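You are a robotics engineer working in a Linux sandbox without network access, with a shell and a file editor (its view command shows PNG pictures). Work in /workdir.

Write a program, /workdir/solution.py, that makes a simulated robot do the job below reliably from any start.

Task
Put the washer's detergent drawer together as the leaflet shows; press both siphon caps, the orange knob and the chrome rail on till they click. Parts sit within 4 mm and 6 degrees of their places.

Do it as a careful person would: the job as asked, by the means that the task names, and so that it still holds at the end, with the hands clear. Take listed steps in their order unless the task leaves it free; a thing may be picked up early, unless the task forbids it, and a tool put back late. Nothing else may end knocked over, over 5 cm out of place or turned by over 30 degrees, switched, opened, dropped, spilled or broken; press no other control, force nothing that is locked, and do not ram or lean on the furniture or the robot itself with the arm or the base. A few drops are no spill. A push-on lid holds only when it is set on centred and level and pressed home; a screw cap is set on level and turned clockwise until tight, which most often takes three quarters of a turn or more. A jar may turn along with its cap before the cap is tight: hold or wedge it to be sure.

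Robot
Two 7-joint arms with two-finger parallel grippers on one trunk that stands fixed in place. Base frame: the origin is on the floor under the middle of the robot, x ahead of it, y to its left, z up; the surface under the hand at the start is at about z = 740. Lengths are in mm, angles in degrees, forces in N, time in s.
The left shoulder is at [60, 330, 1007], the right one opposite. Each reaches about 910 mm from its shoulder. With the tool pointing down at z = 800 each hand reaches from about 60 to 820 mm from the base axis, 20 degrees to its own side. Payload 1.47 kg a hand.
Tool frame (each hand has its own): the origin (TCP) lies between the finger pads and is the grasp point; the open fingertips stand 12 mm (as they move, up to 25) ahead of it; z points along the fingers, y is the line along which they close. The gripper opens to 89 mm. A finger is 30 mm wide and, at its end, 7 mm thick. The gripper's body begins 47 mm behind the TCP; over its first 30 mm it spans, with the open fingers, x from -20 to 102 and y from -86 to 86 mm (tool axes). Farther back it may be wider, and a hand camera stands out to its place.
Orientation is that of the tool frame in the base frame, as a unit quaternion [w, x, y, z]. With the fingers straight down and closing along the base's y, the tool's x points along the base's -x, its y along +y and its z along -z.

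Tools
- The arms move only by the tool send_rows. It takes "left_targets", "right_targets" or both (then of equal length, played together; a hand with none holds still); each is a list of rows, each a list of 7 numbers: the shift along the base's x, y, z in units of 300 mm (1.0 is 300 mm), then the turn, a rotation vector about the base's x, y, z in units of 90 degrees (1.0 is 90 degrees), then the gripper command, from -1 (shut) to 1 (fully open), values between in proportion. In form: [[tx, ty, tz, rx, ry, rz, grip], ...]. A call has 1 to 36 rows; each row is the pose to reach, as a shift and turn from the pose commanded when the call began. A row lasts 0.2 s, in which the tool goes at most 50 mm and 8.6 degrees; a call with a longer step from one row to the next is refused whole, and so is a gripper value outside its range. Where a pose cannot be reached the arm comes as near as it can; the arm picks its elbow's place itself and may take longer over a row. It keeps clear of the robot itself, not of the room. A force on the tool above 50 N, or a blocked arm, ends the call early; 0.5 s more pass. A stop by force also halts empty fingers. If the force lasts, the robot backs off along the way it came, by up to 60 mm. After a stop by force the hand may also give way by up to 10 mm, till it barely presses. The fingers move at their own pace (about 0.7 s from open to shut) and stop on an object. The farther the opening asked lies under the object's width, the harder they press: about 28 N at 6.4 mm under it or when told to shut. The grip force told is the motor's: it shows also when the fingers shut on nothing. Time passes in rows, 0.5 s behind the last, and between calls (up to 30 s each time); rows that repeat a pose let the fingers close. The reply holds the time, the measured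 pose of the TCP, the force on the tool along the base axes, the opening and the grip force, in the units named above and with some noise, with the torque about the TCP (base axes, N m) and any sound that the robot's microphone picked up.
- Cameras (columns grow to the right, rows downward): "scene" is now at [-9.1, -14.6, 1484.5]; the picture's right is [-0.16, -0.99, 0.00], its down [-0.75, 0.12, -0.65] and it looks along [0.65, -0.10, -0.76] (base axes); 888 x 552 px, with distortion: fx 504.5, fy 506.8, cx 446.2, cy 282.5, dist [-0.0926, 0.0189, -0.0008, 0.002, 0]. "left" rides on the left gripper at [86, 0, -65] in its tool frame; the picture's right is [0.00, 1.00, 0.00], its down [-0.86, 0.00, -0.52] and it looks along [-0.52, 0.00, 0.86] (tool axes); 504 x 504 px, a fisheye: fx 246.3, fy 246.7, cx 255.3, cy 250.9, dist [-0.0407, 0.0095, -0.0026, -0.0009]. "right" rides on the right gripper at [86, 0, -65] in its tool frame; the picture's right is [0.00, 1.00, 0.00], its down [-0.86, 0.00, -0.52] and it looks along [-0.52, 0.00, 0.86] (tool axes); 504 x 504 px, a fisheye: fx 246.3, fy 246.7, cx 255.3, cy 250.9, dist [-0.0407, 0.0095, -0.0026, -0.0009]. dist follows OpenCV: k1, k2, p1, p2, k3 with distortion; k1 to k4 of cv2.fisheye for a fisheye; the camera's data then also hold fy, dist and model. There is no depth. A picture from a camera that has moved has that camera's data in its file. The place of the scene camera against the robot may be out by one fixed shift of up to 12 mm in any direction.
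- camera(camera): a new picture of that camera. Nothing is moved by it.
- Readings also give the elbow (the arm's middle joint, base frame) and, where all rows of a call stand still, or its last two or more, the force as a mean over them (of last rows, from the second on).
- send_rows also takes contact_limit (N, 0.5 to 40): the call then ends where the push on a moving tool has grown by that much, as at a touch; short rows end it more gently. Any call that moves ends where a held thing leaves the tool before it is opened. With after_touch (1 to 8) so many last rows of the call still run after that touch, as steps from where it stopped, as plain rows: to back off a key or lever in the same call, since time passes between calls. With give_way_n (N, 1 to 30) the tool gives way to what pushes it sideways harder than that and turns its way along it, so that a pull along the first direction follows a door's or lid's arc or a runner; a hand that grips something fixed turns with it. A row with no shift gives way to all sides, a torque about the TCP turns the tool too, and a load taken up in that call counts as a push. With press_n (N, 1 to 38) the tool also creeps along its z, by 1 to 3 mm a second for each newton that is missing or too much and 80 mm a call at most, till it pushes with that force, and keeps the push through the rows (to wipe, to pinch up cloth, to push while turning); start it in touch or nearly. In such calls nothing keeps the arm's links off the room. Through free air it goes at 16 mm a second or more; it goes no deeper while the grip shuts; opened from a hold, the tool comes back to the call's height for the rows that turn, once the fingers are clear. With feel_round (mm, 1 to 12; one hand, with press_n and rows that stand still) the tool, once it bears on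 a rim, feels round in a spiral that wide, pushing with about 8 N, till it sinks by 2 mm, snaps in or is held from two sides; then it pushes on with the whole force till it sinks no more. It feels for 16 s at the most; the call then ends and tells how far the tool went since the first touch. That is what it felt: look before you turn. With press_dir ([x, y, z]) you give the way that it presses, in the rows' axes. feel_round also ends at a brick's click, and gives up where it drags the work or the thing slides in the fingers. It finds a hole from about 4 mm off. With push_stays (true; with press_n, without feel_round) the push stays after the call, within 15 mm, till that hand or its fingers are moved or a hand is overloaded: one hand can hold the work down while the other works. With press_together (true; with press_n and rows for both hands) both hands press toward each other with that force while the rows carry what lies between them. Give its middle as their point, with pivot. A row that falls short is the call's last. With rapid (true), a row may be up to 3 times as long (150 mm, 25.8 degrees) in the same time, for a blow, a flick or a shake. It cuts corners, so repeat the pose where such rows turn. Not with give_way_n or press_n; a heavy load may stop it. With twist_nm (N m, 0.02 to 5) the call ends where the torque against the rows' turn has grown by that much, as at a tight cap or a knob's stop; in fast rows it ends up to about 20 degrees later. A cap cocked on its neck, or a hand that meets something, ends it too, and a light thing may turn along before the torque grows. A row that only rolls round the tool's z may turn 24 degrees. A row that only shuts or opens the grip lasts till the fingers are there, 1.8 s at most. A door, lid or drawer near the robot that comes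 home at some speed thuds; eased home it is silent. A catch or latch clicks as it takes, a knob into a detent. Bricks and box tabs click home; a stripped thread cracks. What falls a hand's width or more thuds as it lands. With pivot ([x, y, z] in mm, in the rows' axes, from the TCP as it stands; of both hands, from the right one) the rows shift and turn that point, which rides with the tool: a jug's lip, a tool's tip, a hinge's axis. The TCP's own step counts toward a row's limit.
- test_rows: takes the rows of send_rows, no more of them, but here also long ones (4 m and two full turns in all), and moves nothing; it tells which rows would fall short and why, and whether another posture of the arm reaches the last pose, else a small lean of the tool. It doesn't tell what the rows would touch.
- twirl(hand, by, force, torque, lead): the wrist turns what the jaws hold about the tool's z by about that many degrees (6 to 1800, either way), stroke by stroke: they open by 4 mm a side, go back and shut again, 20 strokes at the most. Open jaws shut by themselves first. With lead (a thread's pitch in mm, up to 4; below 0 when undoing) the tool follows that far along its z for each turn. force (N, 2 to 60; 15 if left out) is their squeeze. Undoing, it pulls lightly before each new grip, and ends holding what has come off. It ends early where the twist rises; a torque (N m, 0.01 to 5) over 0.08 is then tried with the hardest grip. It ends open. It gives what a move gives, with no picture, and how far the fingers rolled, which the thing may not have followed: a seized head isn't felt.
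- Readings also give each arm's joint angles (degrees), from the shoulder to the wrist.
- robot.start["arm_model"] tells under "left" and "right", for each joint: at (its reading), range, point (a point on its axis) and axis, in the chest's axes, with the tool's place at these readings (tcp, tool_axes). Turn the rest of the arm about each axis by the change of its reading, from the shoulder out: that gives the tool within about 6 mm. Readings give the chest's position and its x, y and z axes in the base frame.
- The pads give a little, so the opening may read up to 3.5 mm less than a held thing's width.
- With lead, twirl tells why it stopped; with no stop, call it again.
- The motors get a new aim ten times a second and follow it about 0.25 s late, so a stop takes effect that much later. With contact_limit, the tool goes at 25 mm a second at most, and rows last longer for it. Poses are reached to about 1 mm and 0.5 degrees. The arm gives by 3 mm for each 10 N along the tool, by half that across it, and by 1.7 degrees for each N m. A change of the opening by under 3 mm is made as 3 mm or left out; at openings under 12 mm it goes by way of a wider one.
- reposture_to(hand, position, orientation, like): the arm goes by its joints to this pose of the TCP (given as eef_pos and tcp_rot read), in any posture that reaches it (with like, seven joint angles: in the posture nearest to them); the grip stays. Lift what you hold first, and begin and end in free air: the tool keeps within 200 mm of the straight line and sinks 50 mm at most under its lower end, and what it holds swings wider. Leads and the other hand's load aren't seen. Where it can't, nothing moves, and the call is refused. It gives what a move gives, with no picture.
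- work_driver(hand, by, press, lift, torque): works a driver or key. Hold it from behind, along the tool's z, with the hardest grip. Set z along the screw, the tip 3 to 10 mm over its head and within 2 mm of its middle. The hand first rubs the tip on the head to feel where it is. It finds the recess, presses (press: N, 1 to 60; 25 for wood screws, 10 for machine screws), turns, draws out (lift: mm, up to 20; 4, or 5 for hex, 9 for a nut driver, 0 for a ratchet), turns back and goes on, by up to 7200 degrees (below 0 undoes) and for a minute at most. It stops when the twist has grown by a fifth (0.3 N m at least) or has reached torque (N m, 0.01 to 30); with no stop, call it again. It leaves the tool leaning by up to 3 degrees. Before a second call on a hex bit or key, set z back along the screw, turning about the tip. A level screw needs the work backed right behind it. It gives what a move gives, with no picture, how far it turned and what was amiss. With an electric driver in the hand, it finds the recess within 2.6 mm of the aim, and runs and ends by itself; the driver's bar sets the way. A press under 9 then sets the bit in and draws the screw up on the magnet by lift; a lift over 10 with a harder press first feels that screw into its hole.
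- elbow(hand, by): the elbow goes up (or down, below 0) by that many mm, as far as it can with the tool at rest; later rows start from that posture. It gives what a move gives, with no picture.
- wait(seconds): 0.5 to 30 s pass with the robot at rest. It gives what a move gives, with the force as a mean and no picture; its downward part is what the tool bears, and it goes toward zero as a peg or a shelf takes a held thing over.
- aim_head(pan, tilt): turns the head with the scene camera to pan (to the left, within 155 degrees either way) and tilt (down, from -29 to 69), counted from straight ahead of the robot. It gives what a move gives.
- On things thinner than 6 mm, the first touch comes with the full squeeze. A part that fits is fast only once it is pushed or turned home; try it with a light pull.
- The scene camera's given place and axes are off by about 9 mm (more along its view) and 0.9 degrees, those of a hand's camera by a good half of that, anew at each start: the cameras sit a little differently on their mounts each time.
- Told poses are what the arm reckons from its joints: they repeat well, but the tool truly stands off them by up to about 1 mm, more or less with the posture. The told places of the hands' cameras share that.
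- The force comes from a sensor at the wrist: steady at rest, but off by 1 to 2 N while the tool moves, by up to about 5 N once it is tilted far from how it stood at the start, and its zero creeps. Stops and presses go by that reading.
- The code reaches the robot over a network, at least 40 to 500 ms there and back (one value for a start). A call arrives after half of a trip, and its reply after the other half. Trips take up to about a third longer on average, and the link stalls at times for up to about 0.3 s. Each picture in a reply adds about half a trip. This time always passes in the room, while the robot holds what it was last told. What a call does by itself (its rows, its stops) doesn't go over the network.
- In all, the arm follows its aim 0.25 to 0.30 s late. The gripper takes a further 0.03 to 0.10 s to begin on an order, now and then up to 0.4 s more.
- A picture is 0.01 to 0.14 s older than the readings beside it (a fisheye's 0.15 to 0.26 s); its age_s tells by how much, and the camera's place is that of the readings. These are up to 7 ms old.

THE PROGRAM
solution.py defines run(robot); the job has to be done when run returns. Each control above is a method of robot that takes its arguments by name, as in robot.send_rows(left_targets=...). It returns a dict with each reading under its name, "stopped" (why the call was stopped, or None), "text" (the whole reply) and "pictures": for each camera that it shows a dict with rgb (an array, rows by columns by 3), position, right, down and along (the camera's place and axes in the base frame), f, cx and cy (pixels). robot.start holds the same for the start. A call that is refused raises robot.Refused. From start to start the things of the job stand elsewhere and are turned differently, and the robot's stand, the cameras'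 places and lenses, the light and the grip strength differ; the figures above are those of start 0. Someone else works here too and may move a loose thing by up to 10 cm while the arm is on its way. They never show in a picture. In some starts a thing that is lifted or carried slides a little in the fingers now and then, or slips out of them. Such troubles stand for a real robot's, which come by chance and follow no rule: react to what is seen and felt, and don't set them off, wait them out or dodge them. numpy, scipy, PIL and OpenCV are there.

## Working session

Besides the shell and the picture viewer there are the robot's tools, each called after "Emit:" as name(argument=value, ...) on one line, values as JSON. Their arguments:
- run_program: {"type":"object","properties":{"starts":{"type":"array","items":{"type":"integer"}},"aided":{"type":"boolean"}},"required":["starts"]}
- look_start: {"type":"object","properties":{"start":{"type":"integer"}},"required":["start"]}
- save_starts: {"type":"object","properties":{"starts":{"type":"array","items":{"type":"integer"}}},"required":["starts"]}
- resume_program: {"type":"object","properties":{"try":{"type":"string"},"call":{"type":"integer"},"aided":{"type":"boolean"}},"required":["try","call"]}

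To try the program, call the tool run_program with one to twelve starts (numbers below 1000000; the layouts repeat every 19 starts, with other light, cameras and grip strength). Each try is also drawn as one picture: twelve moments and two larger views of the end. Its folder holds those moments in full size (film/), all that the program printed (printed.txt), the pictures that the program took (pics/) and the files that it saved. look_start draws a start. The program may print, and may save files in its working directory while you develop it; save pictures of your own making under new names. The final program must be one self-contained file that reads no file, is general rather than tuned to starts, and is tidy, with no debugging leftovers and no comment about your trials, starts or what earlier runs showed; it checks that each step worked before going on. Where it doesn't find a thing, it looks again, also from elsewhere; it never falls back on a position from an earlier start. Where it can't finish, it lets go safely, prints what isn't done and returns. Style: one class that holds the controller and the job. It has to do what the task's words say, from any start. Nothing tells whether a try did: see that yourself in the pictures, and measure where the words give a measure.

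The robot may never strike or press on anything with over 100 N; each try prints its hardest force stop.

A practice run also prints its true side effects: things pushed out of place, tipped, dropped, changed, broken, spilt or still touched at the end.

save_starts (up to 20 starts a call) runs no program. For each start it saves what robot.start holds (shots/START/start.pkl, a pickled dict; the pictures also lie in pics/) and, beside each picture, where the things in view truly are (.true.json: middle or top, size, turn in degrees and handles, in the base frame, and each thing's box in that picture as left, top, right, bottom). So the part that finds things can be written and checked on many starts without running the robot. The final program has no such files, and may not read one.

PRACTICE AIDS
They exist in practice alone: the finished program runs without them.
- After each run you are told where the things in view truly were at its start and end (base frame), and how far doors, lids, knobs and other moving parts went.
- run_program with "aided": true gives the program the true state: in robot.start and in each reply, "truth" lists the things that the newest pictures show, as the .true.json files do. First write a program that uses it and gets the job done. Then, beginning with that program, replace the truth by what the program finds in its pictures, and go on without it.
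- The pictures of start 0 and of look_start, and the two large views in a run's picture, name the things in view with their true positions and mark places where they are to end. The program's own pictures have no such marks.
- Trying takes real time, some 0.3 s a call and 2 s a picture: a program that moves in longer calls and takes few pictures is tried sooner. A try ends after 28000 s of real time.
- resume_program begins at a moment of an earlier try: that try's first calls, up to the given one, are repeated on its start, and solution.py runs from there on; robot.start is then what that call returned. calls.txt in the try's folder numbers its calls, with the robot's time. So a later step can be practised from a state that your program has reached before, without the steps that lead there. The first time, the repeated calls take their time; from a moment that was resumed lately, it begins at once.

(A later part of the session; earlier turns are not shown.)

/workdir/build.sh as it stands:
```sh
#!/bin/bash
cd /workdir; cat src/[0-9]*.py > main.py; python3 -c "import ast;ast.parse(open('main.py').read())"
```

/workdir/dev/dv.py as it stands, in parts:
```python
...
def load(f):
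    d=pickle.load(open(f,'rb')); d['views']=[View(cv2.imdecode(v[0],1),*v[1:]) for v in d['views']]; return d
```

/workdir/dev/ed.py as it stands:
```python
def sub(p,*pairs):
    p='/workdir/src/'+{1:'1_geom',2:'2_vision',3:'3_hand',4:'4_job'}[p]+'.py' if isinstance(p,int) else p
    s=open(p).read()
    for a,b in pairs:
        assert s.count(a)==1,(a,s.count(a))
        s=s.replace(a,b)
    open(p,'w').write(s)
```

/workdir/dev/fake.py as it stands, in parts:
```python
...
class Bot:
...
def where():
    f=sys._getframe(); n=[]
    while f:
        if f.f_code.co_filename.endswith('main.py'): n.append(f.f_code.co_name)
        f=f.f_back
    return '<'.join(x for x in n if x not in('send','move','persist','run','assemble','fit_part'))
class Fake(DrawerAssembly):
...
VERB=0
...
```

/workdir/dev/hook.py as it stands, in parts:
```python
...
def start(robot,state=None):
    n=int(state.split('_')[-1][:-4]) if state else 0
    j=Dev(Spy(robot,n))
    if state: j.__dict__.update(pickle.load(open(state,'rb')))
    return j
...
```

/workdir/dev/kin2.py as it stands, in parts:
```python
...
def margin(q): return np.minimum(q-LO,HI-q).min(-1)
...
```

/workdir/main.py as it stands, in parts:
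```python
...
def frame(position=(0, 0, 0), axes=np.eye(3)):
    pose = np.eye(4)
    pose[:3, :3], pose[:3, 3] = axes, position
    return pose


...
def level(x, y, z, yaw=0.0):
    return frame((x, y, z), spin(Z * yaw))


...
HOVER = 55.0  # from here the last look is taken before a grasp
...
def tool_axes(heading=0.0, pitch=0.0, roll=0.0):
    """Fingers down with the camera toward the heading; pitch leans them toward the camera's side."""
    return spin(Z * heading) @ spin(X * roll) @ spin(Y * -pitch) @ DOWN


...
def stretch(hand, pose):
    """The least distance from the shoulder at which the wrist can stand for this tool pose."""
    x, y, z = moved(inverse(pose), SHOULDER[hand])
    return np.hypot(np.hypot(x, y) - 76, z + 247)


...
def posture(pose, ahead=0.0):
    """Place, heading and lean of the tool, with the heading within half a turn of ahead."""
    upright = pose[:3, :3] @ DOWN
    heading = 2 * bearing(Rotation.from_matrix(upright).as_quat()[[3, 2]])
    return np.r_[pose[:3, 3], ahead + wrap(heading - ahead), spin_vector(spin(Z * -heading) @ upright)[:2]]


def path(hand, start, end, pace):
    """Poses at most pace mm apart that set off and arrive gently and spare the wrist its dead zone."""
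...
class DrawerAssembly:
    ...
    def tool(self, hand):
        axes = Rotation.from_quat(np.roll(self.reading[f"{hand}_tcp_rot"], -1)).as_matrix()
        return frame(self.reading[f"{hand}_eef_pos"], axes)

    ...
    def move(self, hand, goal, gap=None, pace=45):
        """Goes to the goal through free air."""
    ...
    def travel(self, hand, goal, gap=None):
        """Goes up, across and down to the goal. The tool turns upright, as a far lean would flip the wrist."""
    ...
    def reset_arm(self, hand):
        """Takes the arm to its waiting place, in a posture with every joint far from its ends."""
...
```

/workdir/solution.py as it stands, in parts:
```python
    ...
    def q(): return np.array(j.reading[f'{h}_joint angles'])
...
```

```bash
cd /workdir && sed -n 360,700p src/4_job.py
```

```text
            goal = shifted(level(*self.bench) @ inverse(self.at["shell"]) @ self.tool(hand), Z * 35)
            held = inverse(self.tool(hand)) @ self.at["shell"]
            try:
                self.move(hand, shifted(self.tool(hand), Z * 35), pace=12)
                self.move(hand, frame(goal[:3, 3], self.tool(hand)[:3, :3]), pace=25)
                self.move(hand, goal)
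            finally:
                self.touch(hand, Z * -45, 4, pace=4)
                self.set_shell(self.tool(hand) @ held)
                self.grip(hand, 24)
        raise Setback("the shell does not stay at the place of work")

    def feel_table(self):
        """Takes the table's height from a light touch on the shell's walls."""
        hand = self.hand_near("shell")
        self.travel(hand, self.tips_at(WALL_JOINT + Z * 14), gap=0)
        if not self.touch(hand, Z * -26, 3):
            raise Setback("the shell is not under the fingers")
        self.table = self.tool(hand)[2, 3] - fingertip(0) - WALL_JOINT[2]
        self.set_shell(self.at["shell"])

    def calibrate(self, hand):
        """Takes views of the shell from all round, to learn the hand's camera by them."""
        self.park(OTHER[hand])
        views = []
        for heading, pitch, aside in ((-90, 0, (60, 0)), (-30, 31, (-30, -70)), (30, -10, (-30, 70)), (90, 0, (60, 0))):
            self.travel(hand, looking_at(moved(self.at["shell"], (*aside, 50)), 220, heading, pitch), gap=OPEN)
            views.append(self.picture(hand))
        self.align(hand, views)
        self.white[hand] = np.median(np.vstack([pixels_of("shell", self.at["shell"], view) for view in views]), axis=0)

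    def align(self, hand, views):
        """Finds the shell's place and the camera's seat on its mount together, from views from different sides."""
        singles = [fit("shell", self.at["shell"], [view], (15, 15, 15, 2, 2, 5), reaches=(16, 8, 5, 3, 2))
                   for view in views]
        matches = [single.matches[0] for single in singles]
        guess = level(*singles[0].pose[:2, 3], self.table, bearing(singles[0].pose[:3, 0]))

        def state(x):
            return nudged(guess, x[:6], guess[:3, 3]), frame(x[6:9], spin(x[9:]))

        def residuals(x):
            shell, mount = state(x)
            return np.concatenate([misses(view._replace(pose=view.pose @ mount), shell, match)
                                   for view, match in zip(views, matches)])

        x = np.zeros(12)
        for scale in (10, 2, 0.6):
            x = solve(residuals, x, np.array([30, 30, 0.03, 0.02, 0.02, 5, 5, 5, 10, 1, 1, 1]),
                      np.concatenate([match.weights for match in matches]), scale)
        if min(single.score for single in singles) < 0.5 or np.mean(np.abs(residuals(x)) < 1) < 0.7:
            raise Setback("the views of the shell do not agree")
        shell, change = state(x)
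        self.set_shell(shell)
        self.mount[hand] = self.mount[hand] @ change

    # ------------------------------------------------------------ taking a part

    def release_height(self, name, held, width):
        """How far above its seat the fingers still have room to let go of the part; None if nowhere."""
        return next((early for early in range(0, PARTS[name].early + 1, 2) if self.room(
            shifted(self.seat(name), Z * early) @ inverse(held), width + 5, ["shell", *self.fitted]) > 1), None)

    def choose_grasp(self, name, hand):
        """The easiest grasp that keeps the fingers off everything else, there and in the shell."""
        around = [other for other in self.at if other != name]
        for grasp in grasps(name, hand, self.at[name], self.tool(hand)):
            if any(length((grasp.tool - missed)[:3, 3]) < 5 and length(spin_vector(grasp.tool @ inverse(missed))) < 10
                   for missed in self.missed):
                continue
            if self.room(grasp.tool, grasp.width, around) < 1.2:
                continue
            if grasp.direct and self.release_height(name, grasp.held, grasp.width) is None:
                continue
            for opening in (grasp.width + 18, grasp.width + 10):
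                if all(self.room(grasp.tool @ frame(Z * -back), opening, self.at) > 1.2 for back in (0, 12, 30, 60)):
                    return grasp._replace(opening=min(opening, OPEN))
        self.missed.clear()
        raise Setback(f"there is no room to take the {name}")

    def take(self, name):
        """Picks the part up, after a last look from just above it."""
        hand = self.hand_for(self.middle(name))
        grasp = self.choose_grasp(name, hand)
        try:
            for _ in range(4):
                self.travel(hand, grasp.tool @ frame(Z * -HOVER), gap=grasp.opening)
                if not self.observe(hand, self.middle(name), name):
                    raise Setback(f"the {name} is gone from where it was")
                grasp = self.choose_grasp(name, hand)
                change = inverse(self.tool(hand)) @ grasp.tool @ frame(Z * -HOVER)
                if length(change[:3, 3]) < 15 and length(spin_vector(change)) < 15:
                    break
            else:
                raise Setback(f"the {name} is seen in a new place each time")
            self.move(hand, grasp.tool @ frame(Z * -30), gap=grasp.opening, pace=20)
            self.close_on(hand, name, grasp.tool, grasp.held, grasp.width)
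        except Setback:
            self.missed.append(grasp.tool)
            raise
        self.missed.clear()
        del self.at[name]
        self.move(hand, shifted(self.tool(hand), Z * 22), pace=6)

    def close_on(self, hand, name, tool, held, width):
        """Goes the last of the way to the grasp by touch, and shuts the fingers on the part."""
        self.touch(hand, (tool - self.tool(hand))[:3, 3], 5, pace=4)
        short = (inverse(self.tool(hand)) @ tool)[:3, 3]
        if length(short) > 4:
            raise Setback(f"the fingers met something on the way to the {name}")
        self.grip(hand, width - 10)
        if not -4 < self.gap(hand) - width < 2.5:
            raise Setback(f"the fingers did not close on the {name}")
        self.held = Hold(hand, name, shifted(held, short * [1, 0, 1]), self.gap(hand))

    def put_down(self):
        """Puts any held part on the bare table, as near as the wrist allows to how it is best taken again."""
        if not self.held:
            return
        hand, name, held, _ = self.held
        model, part = SHAPES[name], self.held_pose()
        needed = np.ptp(model.corners, axis=0).max() / 2 + 60
        spot = max((self.bench + Y * SIDE[hand] * way for way in range(190, 340, 20)),
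                   key=lambda spot: min(clearance(np.array([spot + 5 * Z]), self.planes())[0], needed))
        rest = min((resting(name, turn) @ level(0, 0, 0, half) for turn in PARTS[name].rests for half in (0, 180)),
                   key=lambda pose: length(pose[2, :3] - part[2, :3]))
        if PARTS[name].supplied is not None or abs(rest[2, 2]) > 0.8:
            part = frame(axes=spin(turn_onto(part[:3, :3] @ rest[2, :3], Z))) @ part
        if abs(part[2, 2]) > 0.8:
            turn = -bearing(part[:3, 0])
        else:
            turn = (-90 if name == "panel" else 100) * SIDE[hand] - bearing(part[:3, 2])
        wanted = twist(hand, frame(spot, spin(Z * turn) @ (part @ inverse(held))[:3, :3]))
        goal = frame(axes=spin(Z * (turn + np.clip(wanted, -TWIST, TWIST) - wanted))) @ part
        goal = shifted(goal, spot - moved(goal, model.centre))
        goal = shifted(goal, Z * (self.table + 14 - moved(goal, model.corners)[:, 2].min()))
        self.hand_for(spot)
        self.travel(hand, goal @ inverse(held))
        self.touch(hand, Z * -22, 2)
        self.release(16)

    def release(self, margin):
        hand, name = self.held[:2]
        self.at[name], self.held = self.held_pose(), None
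        self.grip(hand, self.gap(hand) + margin)
        self.move(hand, shifted(self.tool(hand), Z * 25), pace=10)

    def let_go(self):
        """Lowers a part that cannot be carried anywhere onto what lies under it."""
        if self.held:
            self.touch(self.held.hand, Z * (self.table - self.held_pose()[2, 3] - 100), 3, pace=8)
            self.release(16)

    def hand_over(self):
        """Passes a part that is held by its top and bottom to the other hand, which takes it as it goes in."""
        giver, name, held, _ = self.held
        taker, (_, middle, _, width) = OTHER[giver], PARTS[name].grips[0]
        self.park(taker)
        axes = tool_axes(roll=-45 * SIDE[giver])
        self.travel(giver, frame(self.bench + (150, 0, 180) - axes @ moved(held, SHAPES[name].centre), axes))
        wanted = frame(middle + Z * (fingertip(width) - 9), tool_axes(0 if self.held_pose()[0, 0] > 0 else 180))
        for back in (90, 45):
            self.move(taker, self.held_pose() @ wanted @ frame(Z * -back), gap=width + 30)
            self.find_in_hand([self.picture(hand) for hand in HANDS])
        self.move(taker, self.held_pose() @ wanted @ frame(Z * -30), pace=15)
        self.close_on(taker, name, self.held_pose() @ wanted, inverse(wanted), width)
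        self.grip(giver, OPEN)
        self.move(giver, self.tool(giver) @ frame(Z * -70), pace=15)
        self.park(giver)

    def fetch(self, name):
        """Ends with the part held so that it can be put in; takes a new grip on it as often as that needs."""
        if not self.held:
            self.search(name)
        for _ in range(6):
            if not self.held:
                self.take(name)
            hand, _, held, width = self.held
            if placeable(held) and self.release_height(name, held, width) is not None:
                return
            if name == "panel" and passable(hand, held):
                self.hand_over()
            else:
                self.put_down()
        raise Setback(f"the {name} cannot be taken the right way up")

    # ------------------------------------------------------------ fitting a part

    def watch(self, hand, point):
        """Turns the hand's camera on that point of the shell, from the hand's own side."""
        self.travel(hand, looking_at(moved(self.at["shell"], point), 290, 90 * SIDE[hand], -29), gap=OPEN)

    def measure(self):
        """Measures the held part against the shell with both hands' cameras."""
        views = [self.picture(hand) for hand in HANDS]
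        covers = planes_at(self.held_pose(), SHAPES[self.held.name].planes)
        self.refit_shell(views, covers)
        shell, covers = self.at["shell"], covers + self.planes("shell")
        seen = [fit("shell", shell, [view], (0.7, 0.7, 0.7, 0.1, 0.1, 0.2), covers, reaches=(3, 2)) for view in views]
        self.find_in_hand([view._replace(pose=shell @ inverse(found.pose) @ view.pose)
                           for view, found in zip(views, seen)])

    def over_seat(self, height):
        """The tool pose that holds the part square over its seat, its underside at that height in the shell."""
        name = self.held.name
        return shifted(self.seat(name), Z * (height - PARTS[name].seat[2])) @ inverse(self.held.pose)

    def line_up(self):
        """Brings the held part to just above its seat, till the pictures show it there."""
        hand, entry = self.held.hand, PARTS[self.held.name].entry
        for _ in range(4):
            self.measure()
            if not placeable(self.held.pose):
                raise Setback(f"the {self.held.name} sits the wrong way round in the fingers")
            goal, tool = self.over_seat(entry), self.tool(hand)
            self.move(hand, goal, pace=15)
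            if length((goal - tool)[:3, 3] * [1, 1, 0.2]) < 1.5 and length(spin_vector(goal @ inverse(tool))) < 1.5:
                return

    def put_in(self):
        """Lowers the held part into its seat by touch, and lets go only once it is in."""
        hand, name, _, width = self.held
        part, watcher = PARTS[name], OTHER[hand]
        self.rise(hand)
        self.watch(watcher, (*part.seat[:2], part.entry + 15))
        self.travel(hand, self.above(hand, self.over_seat(part.entry)))
        for nudge in NUDGES:
            self.line_up()
            if any(nudge):
                self.move(hand, shifted(self.over_seat(part.entry), self.at["shell"][:3, :2] @ nudge), pace=10)
            early = self.release_height(name, self.held.pose, width) or 0
            self.touch(hand, Z * (part.seat[2] + (early or -7) - part.entry), 12)
            proud = (self.held_pose() - self.seat(name))[2, 3]
            if proud < -5:
                raise Setback(f"there is nothing under the {name} to take it")
            if proud < early + 6.5:
                self.release(6)
                self.fitted.append(name)
                self.at[name] = self.seat(name)
                return
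            self.move(hand, self.over_seat(part.entry), pace=10)
        raise Setback(f"the {name} does not go in")

    def press(self, name):
        """Feels with shut fingers how high the part stands, and pushes it home: if it snaps on, till it clicks."""
        part, hand = PARTS[name], self.hand_near(name)
        top = moved(frame(part.seat), part.top)
        self.home.discard(name)
        self.travel(hand, self.tips_at(top + Z * 32), gap=0)
        self.refit_shell([self.picture(hand)])
        home = self.tips_at(top)
        self.move(hand, shifted(home, Z * (part.early + 10)), pace=15)
        touched = self.touch(hand, Z * -(part.early + 18), 4)
        for _ in range(3):
            proud = (self.tool(hand) - home)[2, 3]
            if not touched or proud < -3:
                break
            if proud < 2.5 and (self.clicked or not part.snaps):
                self.home.add(name)
                return self.move(hand, shifted(home, Z * 25), pace=12)
            # The arm yields outward under the push; the slant makes up for that.
            touched = self.touch(hand, 32 * (0.18 * inward(hand, home) - Z), 38 if part.snaps and proud < 4 else 15, 1.5)
        self.fitted.remove(name)
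        self.fallen.add(name)
        raise Setback(f"the {name} is not home")

    def fit_part(self, name):
        if name not in self.fitted:
            self.fetch(name)
            self.clicked = False
            self.put_in()
        self.press(name)

    def inspect(self):
        """Looks at the drawer from both sides, and feels for every part that does not show in its seat."""
        self.put_down()
        for hand in sorted(HANDS, key=lambda hand: abs(self.tool(hand)[1, 3])):
            self.watch(hand, (0, 0, 50))
        views = [self.picture(hand) for hand in HANDS]
        self.refit_shell(views)
        for name in [name for name in self.fitted if name in self.home]:
            found = fit(name, self.seat(name), views, (3, 3, 3, 2, 2, 2), self.planes(name))
            off = length(moved(found.pose, SHAPES[name].centre) - self.middle(name))
            if (found.score < 0.35 or off > 4) and not (name == "panel" and "rail" in self.fitted):
                self.clicked = True
                self.press(name)

    # ------------------------------------------------------------ the whole job

    def stand_back(self):
        """Lets go of whatever the fingers have met and takes both arms to their waiting places."""
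        for hand in HANDS:
            if not self.holding(hand) and self.opening[hand] < self.gap(hand) - 1:
                self.grip(hand, self.gap(hand) + 10)
        for hand in sorted(HANDS, key=self.holding):
            self.rise(hand)
            self.reset_arm(hand)

    def persist(self, step, *arguments):
        """Does the step; after a setback it stands back, finds the shell again and begins the step afresh."""
        for attempt in range(ATTEMPTS):
            try:
                if attempt:
                    self.stand_back()
                if attempt and self.bench is not None:
                    self.find_shell(OTHER[self.held.hand] if self.held else self.hand_for(self.middle("shell")))
                return step(*arguments)
            except (Setback, self.robot.Refused) as setback:
                print(f"Setback: {setback}.")
        raise Setback

    def prepare(self):
        for step in (self.look_around, self.bring_shell, self.feel_table):
            self.persist(step)
        first = self.hand_near("shell")
        for hand in (first, OTHER[first]):
            self.persist(self.calibrate, hand)

    def assemble(self):
        """Fits the parts in their order, and does again what the last look shows to have come undone."""
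        for _ in range(ROUNDS):
            with suppress(Setback):
                for name in self.missing():
                    self.persist(self.fit_part, name)
            self.persist(self.inspect)
            if not self.missing():
                return

    def run(self):
        with suppress(Setback):
            self.prepare()
            self.assemble()
        for step in (self.put_down, self.let_go, self.stand_back):
            with suppress(Setback, self.robot.Refused):
                step()
        print(f"Not done: {', '.join(self.missing())}." if self.missing() else "The drawer is put together.")


def run(robot):
    DrawerAssembly(robot).run()
```

```bash
cd /workdir && cat dev/fake.py dev/ksim.py dev/hook.py dev/ed.py
```

```text
"kinematics-only run of the whole job"
from ksim import *
import main,io,contextlib,time
class Refused(Exception): pass
class Bot:
    Refused=Refused
    def __init__(s,st):
        s.q={h:np.array(st[f'{h}_joint angles'],float) for h in HANDS}; s.gap={h:89. for h in HANDS}; s.t=0; s.log=[]; s.start=s.read(); s.job=None; s.min6=180; s.marg=180
    def read(s,text=''):
        r=dict(text=text,stopped=None,time=s.t)
        for h in HANDS:
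            P=FK(h,s.q[h]); r[f'{h}_eef_pos']=P[:3,3]; r[f'{h}_tcp_rot']=np.roll(Rotation.from_matrix(P[:3,:3]).as_quat(),1); r[f'{h}_finger_gap']=s.gap[h]; r[f'{h}_joint angles']=s.q[h]
        return r
    def send_rows(s,contact_limit=None,**k):
        (key,rows),=k.items(); h=key.split('_')[0]; A=FK(h,s.q[h]); last=A; j=s.job
        if len(rows)>36: raise Refused('too many rows')
        s.t+=.2*len(rows)+.9
        s.gap[h]=j.held.width if j.holding(h) and j.opening[h]<j.held.width else j.opening[h]
        for r in rows:
            P=frame(A[:3,3]+np.array(r[:3])*300,spin(np.array(r[3:6])*90)@A[:3,:3]); d=(P-last)[:3,3]; w=spin_vector(P@inverse(last))
            if length(d)>50.01 or length(w)>8.61: raise Refused(f'long step {length(d):.0f} {length(w):.1f}')
            n=1+int(max(length(d)/20,length(w)/4))
            for i in range(n): s.q[h]=step(h,s.q[h],nudged(last,np.r_[d,w]*(i+1)/n,last[:3,3]),it=2 if i==n-1 else 1)
            last=P; Q=FK(h,s.q[h]); q=s.q[h]
            if j.bench is not None:
                s.min6=min(s.min6,q[5]); s.marg=min(s.marg,kin2.margin(q))
            if length((Q-P)[:3,3])>3 or length(spin_vector(Q@inverse(P)))>2:
                print('   short',h,where(),q.round(),posture(P).round()); return s.read('out of reach')
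            if not contact_limit and len(rows)>2: j.check(h,Q)
        return s.read()
    def reposture_to(s,hand,position,orientation,like):
        R=Rotation.from_quat(np.roll(orientation,-1)).as_matrix(); qs=kin2.ik(hand,np.array(position),R); q=qs[np.argmin(length(qs-like,axis=1))]
        s.q[hand]=step(hand,q,frame(position,R)); s.t+=4; return s.read()
def where():
    f=sys._getframe(); n=[]
    while f:
        if f.f_code.co_filename.endswith('main.py'): n.append(f.f_code.co_name)
        f=f.f_back
    return '<'.join(x for x in n if x not in('send','move','persist','run','assemble','fit_part'))
class Fake(DrawerAssembly):
    drops=(); hits=None
    def check(s,h,P):
        if s.bench is None or 'bring_shell' in (w:=where()): return
        o=OTHER[h]; O=FK(o,s.robot.q[o])
        if length((O-P)[:3,3])<450:
            a,b=gripper(round(s.robot.gap[h])),gripper(round(s.robot.gap[o])); c=clearance(moved(inverse(O)@P,a.points),b.planes).min()
            if c<(1 if 'hand_over' in w else 25) and (w,'hands') not in s.hits: s.hits.add((w,'hands')); print('   hands near',w,round(c))
        if P[2,3]>s.table+140: return
        at,s.at=s.at,s.world
        for n in s.world:
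            if not(s.held and s.held.name==n) and s.room(P,s.robot.gap[h],[n])<-1.5 and (w,n) not in s.hits: s.hits.add((w,n)); print('   gripper hits',n,w,round(s.room(P,s.robot.gap[h],[n])))
        s.at=at
    def picture(s,c): return None
    def look_around(s):
        for h in HANDS: s.reset_arm(h)
        s.at.update({n:s.world[n] for n in('shell','left tray','right tray')}); s.bench=s.bench0
    def find_shell(s,hand): s.travel(hand,overlooking(hand,moved(s.at['shell'],Z*50),230),gap=OPEN)
    def set_shell(s,p): super().set_shell(p); s.world['shell']=s.at['shell']
    def align(s,*a): pass
    def refit_shell(s,*a): pass
    def measure(s): pass
    def find_in_hand(s,v): pass
    def observe(s,hand,centre,wanted):
        for n in PARTS:
            if n not in s.fitted and length((moved(s.world[n],SHAPES[n].centre)-centre)[:2])<200 and (n!='rail' or n==wanted): s.at[n]=s.world[n]
        return .9*(length((moved(s.world[wanted],SHAPES[wanted].centre)-centre)[:2])<200)
    def touch(s,hand,shift,force,pace=2):
        w=sys._getframe(1).f_code.co_name; z=s.tool(hand)[2,3]; stop=None
        if w=='feel_table': stop=790+fingertip(0)-z
        if w=='bring_shell' and force==4: stop=-35
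        if w in('put_down','let_go'): stop=s.table-moved(s.held_pose(),SHAPES[s.held.name].corners)[:,2].min()
        if w=='put_in': stop=(s.seat(s.held.name)-s.held_pose())[2,3]
        if w=='press': l=sys._getframe(1).f_locals; stop=l['home'][2,3]-z; s.clicked=True
        hit=stop is not None and stop>shift[2]
        super().touch(hand,Z*stop if hit else shift,force,pace); return hit
    def close_on(s,hand,name,tool,held,width):
        s.touch(hand,(tool-s.tool(hand))[:3,3],5,pace=4); s.opening[hand]=width-10; s.robot.gap[hand]=width; s.reading=s.robot.read(); s.held=Hold(hand,name,held,width); s.lifts+=1
        if VERB: print('  grasp',name,hand,posture(tool).round(),width,s.robot.q[hand].round())
    def release(s,m):
        n=s.held.name; s.world[n]=s.held_pose()
        if m<10: s.world[n]=s.seat(n)
        elif 'cap' in n and abs(s.world[n][2,2])<.5: pass
        super().release(m)
    def put_in(s):
        n=s.held.name
        if n in s.drops:
            s.drops.remove(n); s.rise(s.held.hand); p=s.held_pose(); s.robot.gap[s.held.hand]=0; s.opening[s.held.hand]=0; s.held=None; s.fallen.add(n)
            turn=RESTS[n][s.rng.integers(len(RESTS[n]))]; t=s.rng.uniform(0,.8); c=s.origin[n][:3,3]*(1-t)+t*s.seat(n)[:3,3]
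            s.world[n]=scatter(s,n,turn,lambda:c+s.rng.normal(0,50,3)); s.at[n]=s.world[n]
            print('  dropped',n,turn,moved(s.world[n],SHAPES[n].centre).round(),round(bearing(s.world[n][:3,0])),round(bearing(s.world[n][:3,2]))); raise Setback('drop')
        super().put_in()
    def calibrate(s,hand):
        with contextlib.suppress(AttributeError): super().calibrate(hand)
    def inspect(s):
        with contextlib.suppress(AttributeError): super().inspect()
RESTS={n:list(PARTS[n].rests) for n in PARTS}; RESTS['panel']=RESTS['panel'][1:]; RESTS['gate']=RESTS['divider']=RESTS['gate'][1:]
for n in PARTS:
    if 'cap' in n: RESTS[n]=RESTS[n][:1]*4+RESTS[n]
def scatter(s,n,turn,spot):
    at,s.at=s.at,s.world
    while True:
        c=spot(); P=level(c[0],c[1],0,s.rng.uniform(0,360))@resting(n,turn); P=s.settled(n,P); pts=moved(P,SHAPES[n].points)
        if c[0]<s.bench0[0]-130: continue
        if all(clearance(moved(inverse(Q),pts+Z*.5),SHAPES[m].planes).min()>(0 if 'tray' in m else 2) for m,Q in s.world.items() if m!=n) and not(np.abs(moved(inverse(s.world['shell']),c)[:2])<(80,100)).all(): s.at=at; return P
VERB=0
def trial(seed,drops=(),parts=None):
    lay=seed%19; st=pickle.load(open(f'/workdir/shots/{lay}/start.pkl','rb')); T=truth(lay); bot=Bot(st); j=Fake(bot); bot.job=j; j.hits=set(); j.lifts=0
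    j.rng=np.random.default_rng(seed); W=j.world={}
    for side,ref,off in (('right','rail',(0,-15)),('left','knob',(-70,-50))):
        t=T.get(f'{side} tray'); W[f'{side} tray']=level(*t['centre'][:2],740,t['yaw']) if t else level(*T[ref]['centre'][:2],740,T[ref]['yaw'])@frame((off[0]*-1,off[1]*(1 if side=='right' else -1),0))
    W['shell']=level(*T['shell']['centre'][:2],740,T['shell']['yaw'])@frame((0,9,0))
    for n in PARTS:
        if 'cap' not in n: W[n]=tpose(n,T[n]) if n in T else W['left tray']@frame((-70,-50,4))
    j.bench0=np.array([min(445,min(moved(W[f'{h} tray'],TRAY.corners)[:,0].min() for h in HANDS)-j.rng.uniform(90,125)),j.rng.uniform(-35,10),740])
    for n in PARTS:
        if 'cap' in n: W[n]=scatter(j,n,PARTS[n].rests[0],lambda:moved(W['left tray'],(j.rng.uniform(-100,100),j.rng.uniform(-95,45),0)))
    j.origin=dict(W); j.drops=list(drops); out=io.StringIO(); t0=time.time()
    if parts is not None:
        for n in PARTS:
            if n==parts[0]: break
            j.pre=getattr(j,'pre',[])+[n]
    with contextlib.redirect_stdout(out):
        if parts is None: j.run()
        else:
            j.look_around(); j.set_shell(level(*j.bench)); j.fitted=list(getattr(j,'pre',[])); j.set_shell(j.at['shell']); W.update({n:j.seat(n) for n in j.fitted})
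            try:
                for n in parts: j.persist(j.fit_part,n)
            except Setback: print('FAILED')
    o=[l for l in out.getvalue().split('\n') if l and 'put together' not in l and 'Setback: drop' not in l]
    print(f'{seed} bench {j.bench0[0]:.0f} t={bot.t:.0f} lifts {j.lifts} minJ6 {bot.min6:.0f} margin {bot.marg:.0f} cpu {time.time()-t0:.0f}',*list(dict.fromkeys(o))[:9],sep='\n ' if len(o)>1 else ' ',flush=True)
if __name__=='__main__':
    a=sys.argv; VERB='-v' in a; a=[x for x in a if x!='-v']
    for seed in range(int(a[1]),int(a[2])):
        trial(seed,a[4].split(',') if len(a)>4 else (),a[3].split(',') if len(a)>3 and a[3]!='all' else None)
"model of the robot's local IK"
from dv import *
import kin2
def FK(h,q): p,R,_,_=kin2.fk(h,q); return frame(p,R)
def jac(h,q):
    Q=q+np.vstack([np.zeros(7),np.eye(7)*.01]); p,R,_,_=kin2.fk(h,Q)
    D=R[1:]@R[0].T
    w=np.stack([D[:,2,1]-D[:,1,2],D[:,0,2]-D[:,2,0],D[:,1,0]-D[:,0,1]],1)/2
    return np.c_[(p[1:]-p[0])/1000,w].T/np.radians(.01),p[0],R[0]
def step(h,q,P,W=np.ones(7),it=4,gain=0.,home=None):
    q=np.array(q,float)
    for k in range(it):
        J,p,R=jac(h,q); e=np.r_[(P[:3,3]-p)/1000,np.radians(spin_vector(P[:3,:3]@R.T))]
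        Jw=J*W; inv=(Jw*W).T@np.linalg.inv(Jw@Jw.T+1e-5*np.eye(6)); d=inv@e
        if gain and k==0: d+=(np.eye(7)-inv@J)@np.radians(home-q)*gain
        q=np.clip(q+np.degrees(d*min(1,.3/(np.abs(d).max()+1e-9))),kin2.LO,kin2.HI)
    return q
"dev wrapper: logs calls, keeps overlays of fits, saves the state at checkpoints, can force drops"
from dv import *
import main,time,traceback,os
LOG=[]
_fit=main.fit
def fit_logged(name,guess,views,*a,**k):
    f=_fit(name,guess,views,*a,**k); LOG.append((name,views,f)); del LOG[:-30]; return f
main.fit=fit_logged
class Spy:
    def __init__(s,r,n=0): s.r=r; s.n=n; s.Refused=r.Refused; s.start=r.start; s.t=r.start['time']
    def __getattr__(s,k):
        def call(**kw):
            out=getattr(s.r,k)(**kw); s.n+=1; s.t=out.get('time',s.t)
            txt=' | '.join(l for l in out['text'].split('\n') if l and not l.startswith(('time','left_','right_','chest','head pan','left joints','right joints')))
            if k!='camera' and txt and ('changed by as much' not in txt[:160] or 'heard' in txt): print(f'  [{s.n} t={s.t}]',txt[:22] if 'changed by as much' in txt else txt[:200]+str(out.get('left_joint angles') if 'left_targets' in kw else out.get('right_joint angles'))*('reach' in txt))
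            return out
        return call
def dump(f,d):
    d=dict(d); d['views']=[tuple(v._replace(rgb=cv2.imencode('.png',v.rgb)[1])) for v in d['views']]; pickle.dump(d,open(f,'wb'))
def r1(a): return np.round(np.asarray(a,float),1)
class Dev(DrawerAssembly):
    now=None; drops=(); drop_rows=(2,9); rng=np.random.default_rng()
    def save(s,tag):
        pickle.dump({k:v for k,v in s.__dict__.items() if k not in('robot','reading')},open(f'state_{s.robot.n}.pkl','wb')); print(f'== {tag}: call {s.robot.n} t={s.robot.t} real={time.time()-T0:.0f} cpu={time.process_time():.0f}')
    def crops(s,name,views,f,tag,size=220):
        out=[]
        for v,m in zip(views,f.matches):
            im=draw(v,name,f.pose,m,size=size); cv2.putText(im,f'{s.robot.n} {tag} {f.score:.2f}',(2,12),0,.4,(0,255,255),1); out.append(cv2.copyMakeBorder(im,0,max(0,size-im.shape[0]),0,max(0,size-im.shape[1]),0))
        return out
    def locate(s,name,view,centre,thorough):
        f=super().locate(name,view,centre,thorough)
        if thorough:
            print(f'  {s.robot.n} locate',name,round(f.score,2),None if f.pose is None else f'{r1(moved(f.pose,SHAPES[name].centre))} x{bearing(f.pose[:3,0]):.0f} z{bearing(f.pose[:3,2]):.0f} tilt{angle_between(f.pose[:3,2],Z):.0f}')
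            if f.pose is not None and (f.score<.7 or name in s.fallen): CROPS.extend(s.crops(name,[view],f,'loc'))
        return f
    def find_large(s,name,*a):
        f=super().find_large(name,*a); print(f'  {s.robot.n} large',name,round(f.score,2),r1(f.pose[:3,3]),round(bearing(f.pose[:3,0]))); return f
    def refit_shell(s,views,covers=()):
        b=s.at['shell']
        try: super().refit_shell(views,covers)
        finally: s.sh=(round(float(LOG[-1][2].score),2),r1((s.at['shell']-b)[:2,3]))
        if len(views)==1 and (s.sh[0]<.7 or length(s.sh[1])>2): print(f'  {s.robot.n} refit',*s.sh)
    def find_in_hand(s,views):
        n=s.held.name; b=s.held.pose; del LOG[:]
        dump(f'meas_{s.robot.n}.pkl',dict(views=views,held=tuple(s.held),tool=s.tool(s.held.hand),at=dict(s.at),fitted=list(s.fitted)))
        try: super().find_in_hand(views)
        finally:
            f=min([l[2] for l in LOG if l[0]==n],key=lambda f:length(f.pose-s.held_pose()) if s.held else -f.score); CROPS.extend(s.crops(n,views,f,'hand'))
            d=inverse(s.seat(n))@f.pose
            print(f'  {s.robot.n} hand {n} {f.score:.2f} shell',*s.sh,'off',r1(d[:3,3]),r1(spin_vector(d)),'slid',r1((s.held.pose-b)[:3,3]) if s.held else None)
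    def align(s,hand,views):
        super().align(hand,views); print('  cal',hand,show(s.mount[hand]),show(s.at['shell']))
    def inspect(s):
        del LOG[:]; s.save('inspect')
        try: super().inspect()
        finally:
            for n,views,f in LOG:
                if n in PARTS and len(views)==2:
                    d=inverse(s.seat(n))@f.pose; print(f'  inspect {n} {f.score:.2f}',r1(d[:3,3]),r1(spin_vector(d))); CROPS.extend(s.crops(n,views,f,'insp'))
    def close_on(s,hand,name,tool,held,width):
        try: super().close_on(hand,name,tool,held,width)
        finally: print(f'  {s.robot.n} close',name,hand,r1(posture(tool)),width,s.gap(hand))
    def release(s,margin):
        if margin<10: d=inverse(s.seat(s.held.name))@s.held_pose(); print(f'  {s.robot.n} release',r1(d[:3,3]))
        super().release(margin)
    def touch(s,hand,shift,force,pace=2):
        t=super().touch(hand,shift,force,pace)
        if force==12 and s.held: print(f'  {s.robot.n} down',t,r1((inverse(s.seat(s.held.name))@s.held_pose())[:3,3]))
        elif s.opening[hand]==0 and not s.held: print(f'  {s.robot.n} touch',force,t,round(s.tool(hand)[2,3]-fingertip(0)-s.table,1),r1(s.reading[f'{hand}_force']))
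        return t
    def send(s,hand,poses,**o):
        if s.holding(hand) and s.held.name in s.drops and length((poses[-1]-s.tool(hand))[:2,3])>100:
            s.drops=list(s.drops); s.drops.remove(s.held.name); k=min(int(s.rng.integers(*s.drop_rows)),len(poses)-2); start=s.tool(hand)
            rows=[np.r_[(p-start)[:3,3]/300,spin_vector(p@inverse(start))/90,2*(s.opening[hand] if i<k-2 else min(89,s.held.width+8))/OPEN-1].tolist() for i,p in enumerate(poses[:k+1])]
            s.reading=s.robot.send_rows(**{f'{hand}_targets':rows}); print('  forced drop at row',k,r1(s.tool(hand)[:3,3]))
            poses=[s.tool(hand)]*3; o={}
        super().send(hand,poses,**o)
    def fit_part(s,name):
        if s.now!=name: s.now=name; s.save(name)
        return super().fit_part(name)
CROPS=[]; T0=time.time()
def finish():
    for k in range(0,len(CROPS),40): sheet(f'fits{k//40}.png',[CROPS[i:i+8] for i in range(k,min(k+40,len(CROPS)),8)])
def start(robot,state=None):
    n=int(state.split('_')[-1][:-4]) if state else 0
    j=Dev(Spy(robot,n))
    if state: j.__dict__.update(pickle.load(open(state,'rb')))
    return j
def go(robot,parts=None,drops=(),state=None):
    j=start(robot,state); j.drops=drops
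    try:
        if parts is None: j.run()
        else:
            if not state: j.prepare()
            for n in parts:
                try: j.persist(j.fit_part,n)
                except Setback as e:
                    print('FAILED',n,e)
                    if j.held: j.put_down()
            j.stand_back()
    except Exception: traceback.print_exc(file=sys.stdout)
    finish(); print(f'end t={j.robot.t} real={time.time()-T0:.0f} cpu={time.process_time():.0f}')
def sub(p,*pairs):
    p='/workdir/src/'+{1:'1_geom',2:'2_vision',3:'3_hand',4:'4_job'}[p]+'.py' if isinstance(p,int) else p
    s=open(p).read()
    for a,b in pairs:
        assert s.count(a)==1,(a,s.count(a))
        s=s.replace(a,b)
    open(p,'w').write(s)
```

```bash
cd /workdir && ./build.sh && (OMP_NUM_THREADS=1 python3 dev/fake.py 0 19 > /tmp/f1.txt 2>&1 & OMP_NUM_THREADS=1 python3 dev/fake.py 19 38 > /tmp/f2.txt 2>&1; wait) ; cut -c1-200 /tmp/f1.txt /tmp/f2.txt
```

```text
0 bench 408 t=637 lifts 11 minJ6 10 margin 14 cpu 9
1 bench 362 t=557 lifts 9 minJ6 8 margin 10 cpu 7
2 bench 375 t=582 lifts 9 minJ6 -2 margin 15 cpu 8
    hands near travel<take<fetch 24
    hands near take<fetch 6
    hands near rise<put_in 4
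    hands near travel<watch<put_in 2
    short left travel<take<fetch [-21.  -1.   9. 142. -80.  -1.  75.] [559. 347. 901.   8.   3. -41.]
 Setback: the left hand does not reach that far.
3 bench 383 t=623 lifts 11 minJ6 9 margin 4 cpu 8
4 bench 404 t=619 lifts 11 minJ6 10 margin 13 cpu 10
5 bench 445 t=631 lifts 11 minJ6 13 margin 15 cpu 8
6 bench 373 t=591 lifts 10 minJ6 9 margin 16 cpu 8
7 bench 358 t=599 lifts 10 minJ6 8 margin 13 cpu 8
8 bench 379 t=590 lifts 10 minJ6 9 margin 2 cpu 7
9 bench 415 t=624 lifts 11 minJ6 10 margin 15 cpu 7
10 bench 356 t=595 lifts 10 minJ6 8 margin 14 cpu 6
11 bench 427 t=642 lifts 11 minJ6 10 margin 26 cpu 7
    short left travel<look_for<search<fetch [114.  -4. -98. 122.  18.  62.  68.] [472. 151. 936.  62.  -0.  20.]
 Setback: the left hand does not reach that far.
12 bench 445 t=622 lifts 11 minJ6 13 margin 16 cpu 8
13 bench 414 t=630 lifts 11 minJ6 10 margin 23 cpu 7    short right reset_arm<prepare [  22.  -24.  -26.  133.  -11.   70. -175.] [ 420. -380. 1000.  180.    0.   -0.]
14 bench 356 t=603 lifts 10 minJ6 8 margin 13 cpu 5    short right reset_arm<prepare [  22.  -24.  -26.  133.  -11.   70. -175.] [ 420. -380. 1000.  180.   -0.   -0.]
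15 bench 419 t=606 lifts 10 minJ6 10 margin 14 cpu 5
16 bench 367 t=591 lifts 10 minJ6 9 margin 17 cpu 5    short right reset_arm<prepare [  14.  -23.  -17.  133.   -7.   69. -175.] [ 422. -364. 1001. -180.   -0.    0.]
17 bench 416 t=630 lifts 11 minJ6 9 margin 22 cpu 5    short right reset_arm<prepare [  12.  -23.  -15.  133.   -6.   69. -175.] [ 422. -364. 1000.  180.    0.    0.]
18 bench 384 t=582 lifts 10 minJ6 8 margin 17 cpu 5
19 bench 416 t=554 lifts 9 minJ6 10 margin 23 cpu 7
20 bench 370 t=594 lifts 10 minJ6 8 margin 15 cpu 7    hands near travel<watch<put_in 22
21 bench 357 t=592 lifts 10 minJ6 8 margin 12 cpu 7
    hands near travel<take<fetch 19
    hands near take<fetch -16
    hands near rise<put_in -3
    hands near travel<watch<put_in -42
22 bench 373 t=611 lifts 11 minJ6 9 margin 11 cpu 9
23 bench 413 t=599 lifts 10 minJ6 10 margin 23 cpu 7
24 bench 445 t=590 lifts 10 minJ6 10 margin 11 cpu 6
25 bench 386 t=595 lifts 10 minJ6 9 margin 19 cpu 7
26 bench 362 t=632 lifts 11 minJ6 8 margin 5 cpu 10
27 bench 366 t=598 lifts 10 minJ6 9 margin 15 cpu 7
28 bench 415 t=606 lifts 10 minJ6 10 margin 25 cpu 7
29 bench 387 t=597 lifts 10 minJ6 8 margin 13 cpu 7
30 bench 423 t=628 lifts 11 minJ6 10 margin 15 cpu 8
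31 bench 445 t=589 lifts 10 minJ6 12 margin 17 cpu 7
32 bench 439 t=570 lifts 9 minJ6 10 margin 34 cpu 7
    short right reset_arm<prepare [  22.  -24.  -26.  133.  -11.   70. -175.] [ 420. -380. 1000.  180.    0.   -0.]
    hands near travel<take<fetch 22
    hands near take<fetch 0
    hands near rise<put_in 0
    hands near travel<watch<put_in -29
33 bench 370 t=599 lifts 9 minJ6 -2 margin 14 cpu 6
    short right reset_arm<prepare [  22.  -24.  -26.  133.  -11.   70. -175.] [ 420. -380. 1000.  180.   -0.   -0.]
    short left travel<take<fetch [  -0.    3.   -6.  136. -102.    0.  102.] [568. 304. 895.   8.   0. -43.]
 Setback: the left hand does not reach that far.
    short left travel<take<fetch [  -7.    2.    2.  136. -102.    1.  103.] [566. 303. 895.   8.  -0. -43.]
34 bench 443 t=690 lifts 11 minJ6 -5 margin 15 cpu 7
    short left travel<take<fetch [  39.   13.  -35.  126. -104.   -5.  111.] [598. 207. 886.  -3.   0. -43.]
 Setback: the left hand does not reach that far.
    short left travel<take<fetch [ 22.  10. -22. 131. -87.  -5.  87.] [596. 234. 886.  -4.   0. -40.]
    short left travel<take<fetch [  18.    9.  -17.  129. -101.   -3.  101.] [595. 233. 895.  -3.   0. -43.]
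35 bench 375 t=622 lifts 11 minJ6 9 margin 5 cpu 6    short right reset_arm<prepare [  14.  -23.  -17.  133.   -7.   69. -175.] [ 422. -364. 1001. -180.   -0.    0.]
36 bench 439 t=606 lifts 10 minJ6 10 margin 29 cpu 5
    short right reset_arm<prepare [  12.  -23.  -15.  133.   -6.   69. -175.] [ 422. -364. 1000.  180.    0.    0.]
    hands near travel<take<fetch 17
    hands near take<fetch -21
    hands near rise<put_in -2
    hands near travel<watch<put_in -22
37 bench 373 t=592 lifts 10 minJ6 8 margin 15 cpu 5
```

```bash
cd /workdir && python3 - <<'E'
import sys; sys.path.insert(0,'dev')
from ed import sub
sub('/workdir/dev/fake.py',
("s.min6=min(s.min6,q[5]); s.marg=min(s.marg,kin2.margin(q))",
"""if q[5]<s.min6: s.min6=q[5]; s.w6=(h,where(),posture(Q).round())
                if kin2.margin(q)<s.marg: s.marg=kin2.margin(q); s.wm=(h,where(),q.round(),posture(Q).round())"""),
("print('   hands near',w,round(c))","print('   hands near',w,round(c),h,posture(P).round(),posture(O).round())"),
("    print(f'{seed} bench","    if VERB or bot.min6<LIM6: o.append(f'  J6 {bot.w6}')\n    if VERB or bot.marg<LIMM: o.append(f'  margin {bot.wm}')\n    print(f'{seed} bench"),
("VERB=0\n","VERB=0; LIM6=12; LIMM=12\n"),
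("[:9],sep","[:30 if VERB else 9],sep"))
E
for s in 0 2 3 8 22 37; do OMP_NUM_THREADS=1 python3 dev/fake.py $s $((s+1)) -v | grep -v -E 'grasp (gate|div|ins|cov|knob|panel|rail)' | cut -c1-220; done
```

```text
0 bench 408 t=637 lifts 11 minJ6 10 margin 14 cpu 6
   grasp blue cap left [572. 338. 778. -67.  -0.   0.] 19 [ -8.  24.   7. 119.  -5.  37. -65.]
   grasp blue cap left [404. 193. 769. -80.   0. -55.] 26 [  39.   20.  -43.  150.   91.   67. -161.]
   grasp pink cap left [636. 125. 774. -97.  -0.  -0.] 26 [ 11.  41.  10.  92.  -9.  48. -72.]
   grasp pink cap left [404. 193. 769. -80.  -0. -55.] 26 [  98.  -51. -108.  156.   33.   13. -129.]
   J6 ('right', 'travel<look_for<search<fetch', array([ 619., -327.,  910.,    0.,    0.,  -31.]))
   margin ('left', 'touch<take<fetch', array([  39.,   20.,  -43.,  150.,   91.,   67., -161.]), array([404., 193., 769., -80.,   0., -55.]))
2 bench 375 t=582 lifts 9 minJ6 -2 margin 15 cpu 5
    hands near travel<take<fetch 24 left [473. 211. 861.  36.  -0.  -8.] [435.   6. 913.  90.  -0.  -0.]
    hands near take<fetch 6 left [476. 213. 802.  36.  -0. -55.] [435.   6. 913.  90.  -0.  -0.]
   grasp blue cap left [510. 238. 773.  36.   0. -55.] 26 [  12.   21.   17.  140. -102.   54.  154.]
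    hands near rise<put_in 4 left [510. 238. 803.  36.  -0. -55.] [435.   6. 913.  90.  -0.  -0.]
    hands near travel<watch<put_in 2 right [434.   5. 914.  87.   0.   0.] [510. 238. 865.  36.  -0. -55.]
    short left travel<take<fetch [-21.  -1.   9. 142. -80.  -1.  75.] [559. 347. 901.   8.   3. -41.]
 Setback: the left hand does not reach that far.
   grasp pink cap left [584. 348. 777.  20.   7. -45.] 26 [ -10.   22.   12.  131. -121.   27.  133.]
   J6 ('left', 'reset_arm<stand_back', array([545., 357., 911.,   7.,   2., -39.]))
   margin ('left', 'reset_arm<stand_back', array([  7., -51., -17., 166., -33.,  26.,  22.]), array([ 420.,  380., 1000.,    7.,    2.,  -39.]))
3 bench 383 t=623 lifts 11 minJ6 9 margin 4 cpu 6
   grasp blue cap left [609. 175. 774.  34.  -0.   0.] 26 [ 17.  34.  -2. 104.   1.  42.  49.]
   grasp blue cap left [379. 192. 769. -82.   0. -55.] 26 [  92.  -56. -111.  161.    8.   11. -113.]
   grasp pink cap left [584. 253. 774.  58.  -0.   0.] 26 [ 45.  35. -39. 113.  32.  43.  45.]
   grasp pink cap left [379. 192. 769. -82.  -0. -55.] 26 [  75.  -92. -119.  154.  -73.   37.  -56.]
   J6 ('right', 'travel<look_for<search<fetch', array([ 573., -272.,  910.,   -0.,   -0.,  -31.]))
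   margin ('left', 'touch<put_in', array([ 171.,  -23., -118.,  130.,  -31.,   43.,   75.]), array([334., -29., 813.,  -0.,  -0.,  -0.]))
8 bench 379 t=590 lifts 10 minJ6 9 margin 2 cpu 6
   grasp blue cap left [634. 266. 770.  43.  -4.  -0.] 54 [  7.  34.  -1. 105.   5.  38.  45.]
   grasp blue cap left [365. 221. 769. -57.   0. -55.] 26 [  49.    6.  -53.  167.  112.   55. -167.]
   grasp pink cap left [568. 267. 773. -46.   0. -55.] 26 [ -26.   26.   23.  132.  110.   35. -157.]
   J6 ('right', 'travel<look_for<search<fetch', array([ 575., -273.,  910.,   -0.,    0.,  -31.]))
   margin ('left', 'travel<take<fetch', array([  16.,  -41.,  -32.,  179.,   62.,   32., -123.]), array([340., 259., 863., -57.,  -0., -52.]))
22 bench 373 t=611 lifts 11 minJ6 9 margin 11 cpu 6
   grasp blue cap left [608. 305. 772. -15.   0.  -0.] 19 [  3.  31.  -1. 110.   0.  40. -12.]
   grasp blue cap left [369. 190. 769. -80.  -0. -55.] 26 [  31.   13.  -34.  156.   90.   61. -164.]
   grasp pink cap left [548. 250. 774.  24.  -0. -12.] 26 [  5.  19.   5. 132. -23.  21.  54.]
   grasp pink cap left [370. 190. 769. -83.   0. -55.] 26 [  92.  -53. -109.  162.   19.   12. -121.]
   J6 ('right', 'travel<look_for<search<fetch', array([ 573., -272.,  910.,   -0.,   -0.,  -31.]))
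   margin ('left', 'touch<take<fetch', array([  31.,   13.,  -34.,  156.,   90.,   61., -164.]), array([369., 190., 769., -80.,   0., -55.]))
37 bench 373 t=592 lifts 10 minJ6 8 margin 15 cpu 6
   grasp blue cap left [617. 361. 773. -67.   4. -55.] 26 [ -39.   39.   22.  112.   64.   48. -141.]
   grasp pink cap left [648. 254. 775.  23.  -3.  -0.] 19 [ 5. 36.  2. 99.  2. 43. 28.]
   grasp pink cap left [369. 211. 769. -80.   0. -55.] 26 [  86.  -55. -111.  163.    5.   12. -112.]
   J6 ('right', 'travel<look_for<search<fetch', array([ 578., -294.,  910.,    0.,    0.,  -31.]))
   margin ('left', 'travel<put_in', array([ 63., -50., -79., 166.,   7.,  27., -97.]), array([369., 211., 866., -80.,   0., -52.]))
```

```bash
cd /workdir && cat > dev/grid.py <<'E'
from fake import *
def one(bx,sx,sy,head,reset=True):
    st=pickle.load(open('/workdir/shots/0/start.pkl','rb')); bot=Bot(st); j=Fake(bot); bot.job=j; j.check=lambda *a:None
    out=io.StringIO()
    with contextlib.redirect_stdout(out):
        j.reset_arm('left'); j.bench=np.array([bx,-10,740.]); j.world={}; j.at['shell']=level(*j.bench)
        ax=tool_axes(head,55); tool=frame((sx,sy,769),ax)
        try:
            j.travel('left',tool@frame(Z*-HOVER),gap=44); j.move('left',tool); q=bot.q['left'].round()
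            j.travel('left',frame((bx+3,50,850),tool_axes(0,-31))); q2=bot.q['left'].round()
        except Setback: return '   fail   '
    return f'{bot.marg:3.0f}/{bot.min6:3.0f}/{stretch("left",tool):3.0f}' 
for bx in (345,400,445):
  for sy in (180,240,300):
    print(bx,sy,*[f'{h}:'+one(bx,bx,sy,h) for h in (-120,-105,-90,-75,45,60,75,90)])
for sx in (520,600):
  for sy in (0,150,350):
    print(sx,sy,*[f'{h}:'+one(380,sx,sy,h) for h in (-120,-90,-60,-30,0,30,60,90)])
E
cd dev && OMP_NUM_THREADS=1 python3 grid.py
```

```text
345 180 -120:  9/ 44/327 -105:  9/ 43/279 -90:  9/ 36/229 -75:  7/ -1/184 45: 21/ 29/264 60: 26/ 44/313 75:  1/ 45/359 90:  0/ 45/399
345 240 -120:  4/ 45/339 -105:  5/ 45/294 -90: 18/ 38/246 -75: 10/ 16/197 45: 12/ 19/213 60: 19/ 35/262 75: 22/ 46/310 90:  0/ 46/353
345 300 -120:  0/ 46/359 -105:  1/ 46/319 -90: 19/ 45/274 -75: 14/ 29/226 45:  3/  7/169 60: 12/ 24/216 75: 18/ 40/264 90:  0/ 47/310
400 180 -120: 14/ 43/381 -105: 15/ 43/332 -90: 14/ 38/281 -75: 14/ 28/234 45: 13/ 37/290 60: 11/ 43/340 75:  9/ 43/389 90:  7/ 43/433
400 240 -120: 10/ 43/391 -105: 11/ 43/345 -90: 12/ 41/295 -75: 12/ 33/246 45: 20/ 16/245 60: 10/ 40/294 75:  9/ 44/344 90:  7/ 44/390
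400 300 -120:  6/ 43/409 -105:  8/ 43/367 -90:  9/ 43/319 -75: 10/ 39/270 45: 11/  1/207 60: 22/ 28/253 75:  9/ 42/303 90:  8/ 44/352
445 180 -120: 20/ 44/425 -105: 20/ 44/375 -90: 19/ 40/324 -75: 17/ 33/277 45: 18/ 39/316 60: 17/ 43/367 75: 16/ 44/417 90: 13/ 43/464
445 240 -120: 16/ 44/435 -105: 17/ 44/387 -90: 17/ 42/337 -75: 16/ 36/287 45: 16/ 33/275 60: 16/ 41/324 75: 15/ 44/375 90: 13/ 44/423
445 300 -120: 12/ 43/451 -105: 14/ 43/407 -90: 15/ 43/358 -75: 15/ 40/308 45: 13/ 18/241 60: 15/ 37/288 75: 15/ 42/338 90: 14/ 43/388
520 0 -120: 45/ 52/515 -90: 35/ 33/416 -60:   fail    -30:   fail    0: 25/-17/373 30: 27/ 26/451 60: 35/ 52/554 90:   fail   
520 150 -120: 31/ 48/497 -90: 28/ 43/395 -60: 19/ 25/311 -30:  2/-61/292 0: 15/-43/291 30: 23/  3/341 60: 27/ 47/438 90: 25/ 46/538
520 350 -120: 20/ 44/538 -90: 24/ 46/447 -60: 22/ 39/345 -30: 16/-29/270 0:   fail    30: 13/-36/264 60: 22/ 36/329 90: 25/ 46/430
600 0 -120: 48/ 57/592 -90: 48/ 30/491 -60: 46/-22/426 -30:   fail    0: 32/ 13/430 30: 35/ 28/499 60: 47/ 56/602 90:   fail   
600 150 -120: 43/ 53/577 -90: 41/ 47/473 -60: 25/ 25/387 -30:   fail    0:   fail    30: 31/ 18/403 60: 38/ 52/497 90: 37/ 50/599
600 350 -120: 32/ 48/613 -90: 35/ 50/518 -60: 32/ 42/416 -30:   fail    0: 17/-64/334 30:   fail    60: 31/ 38/403 90: 37/ 50/503
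```

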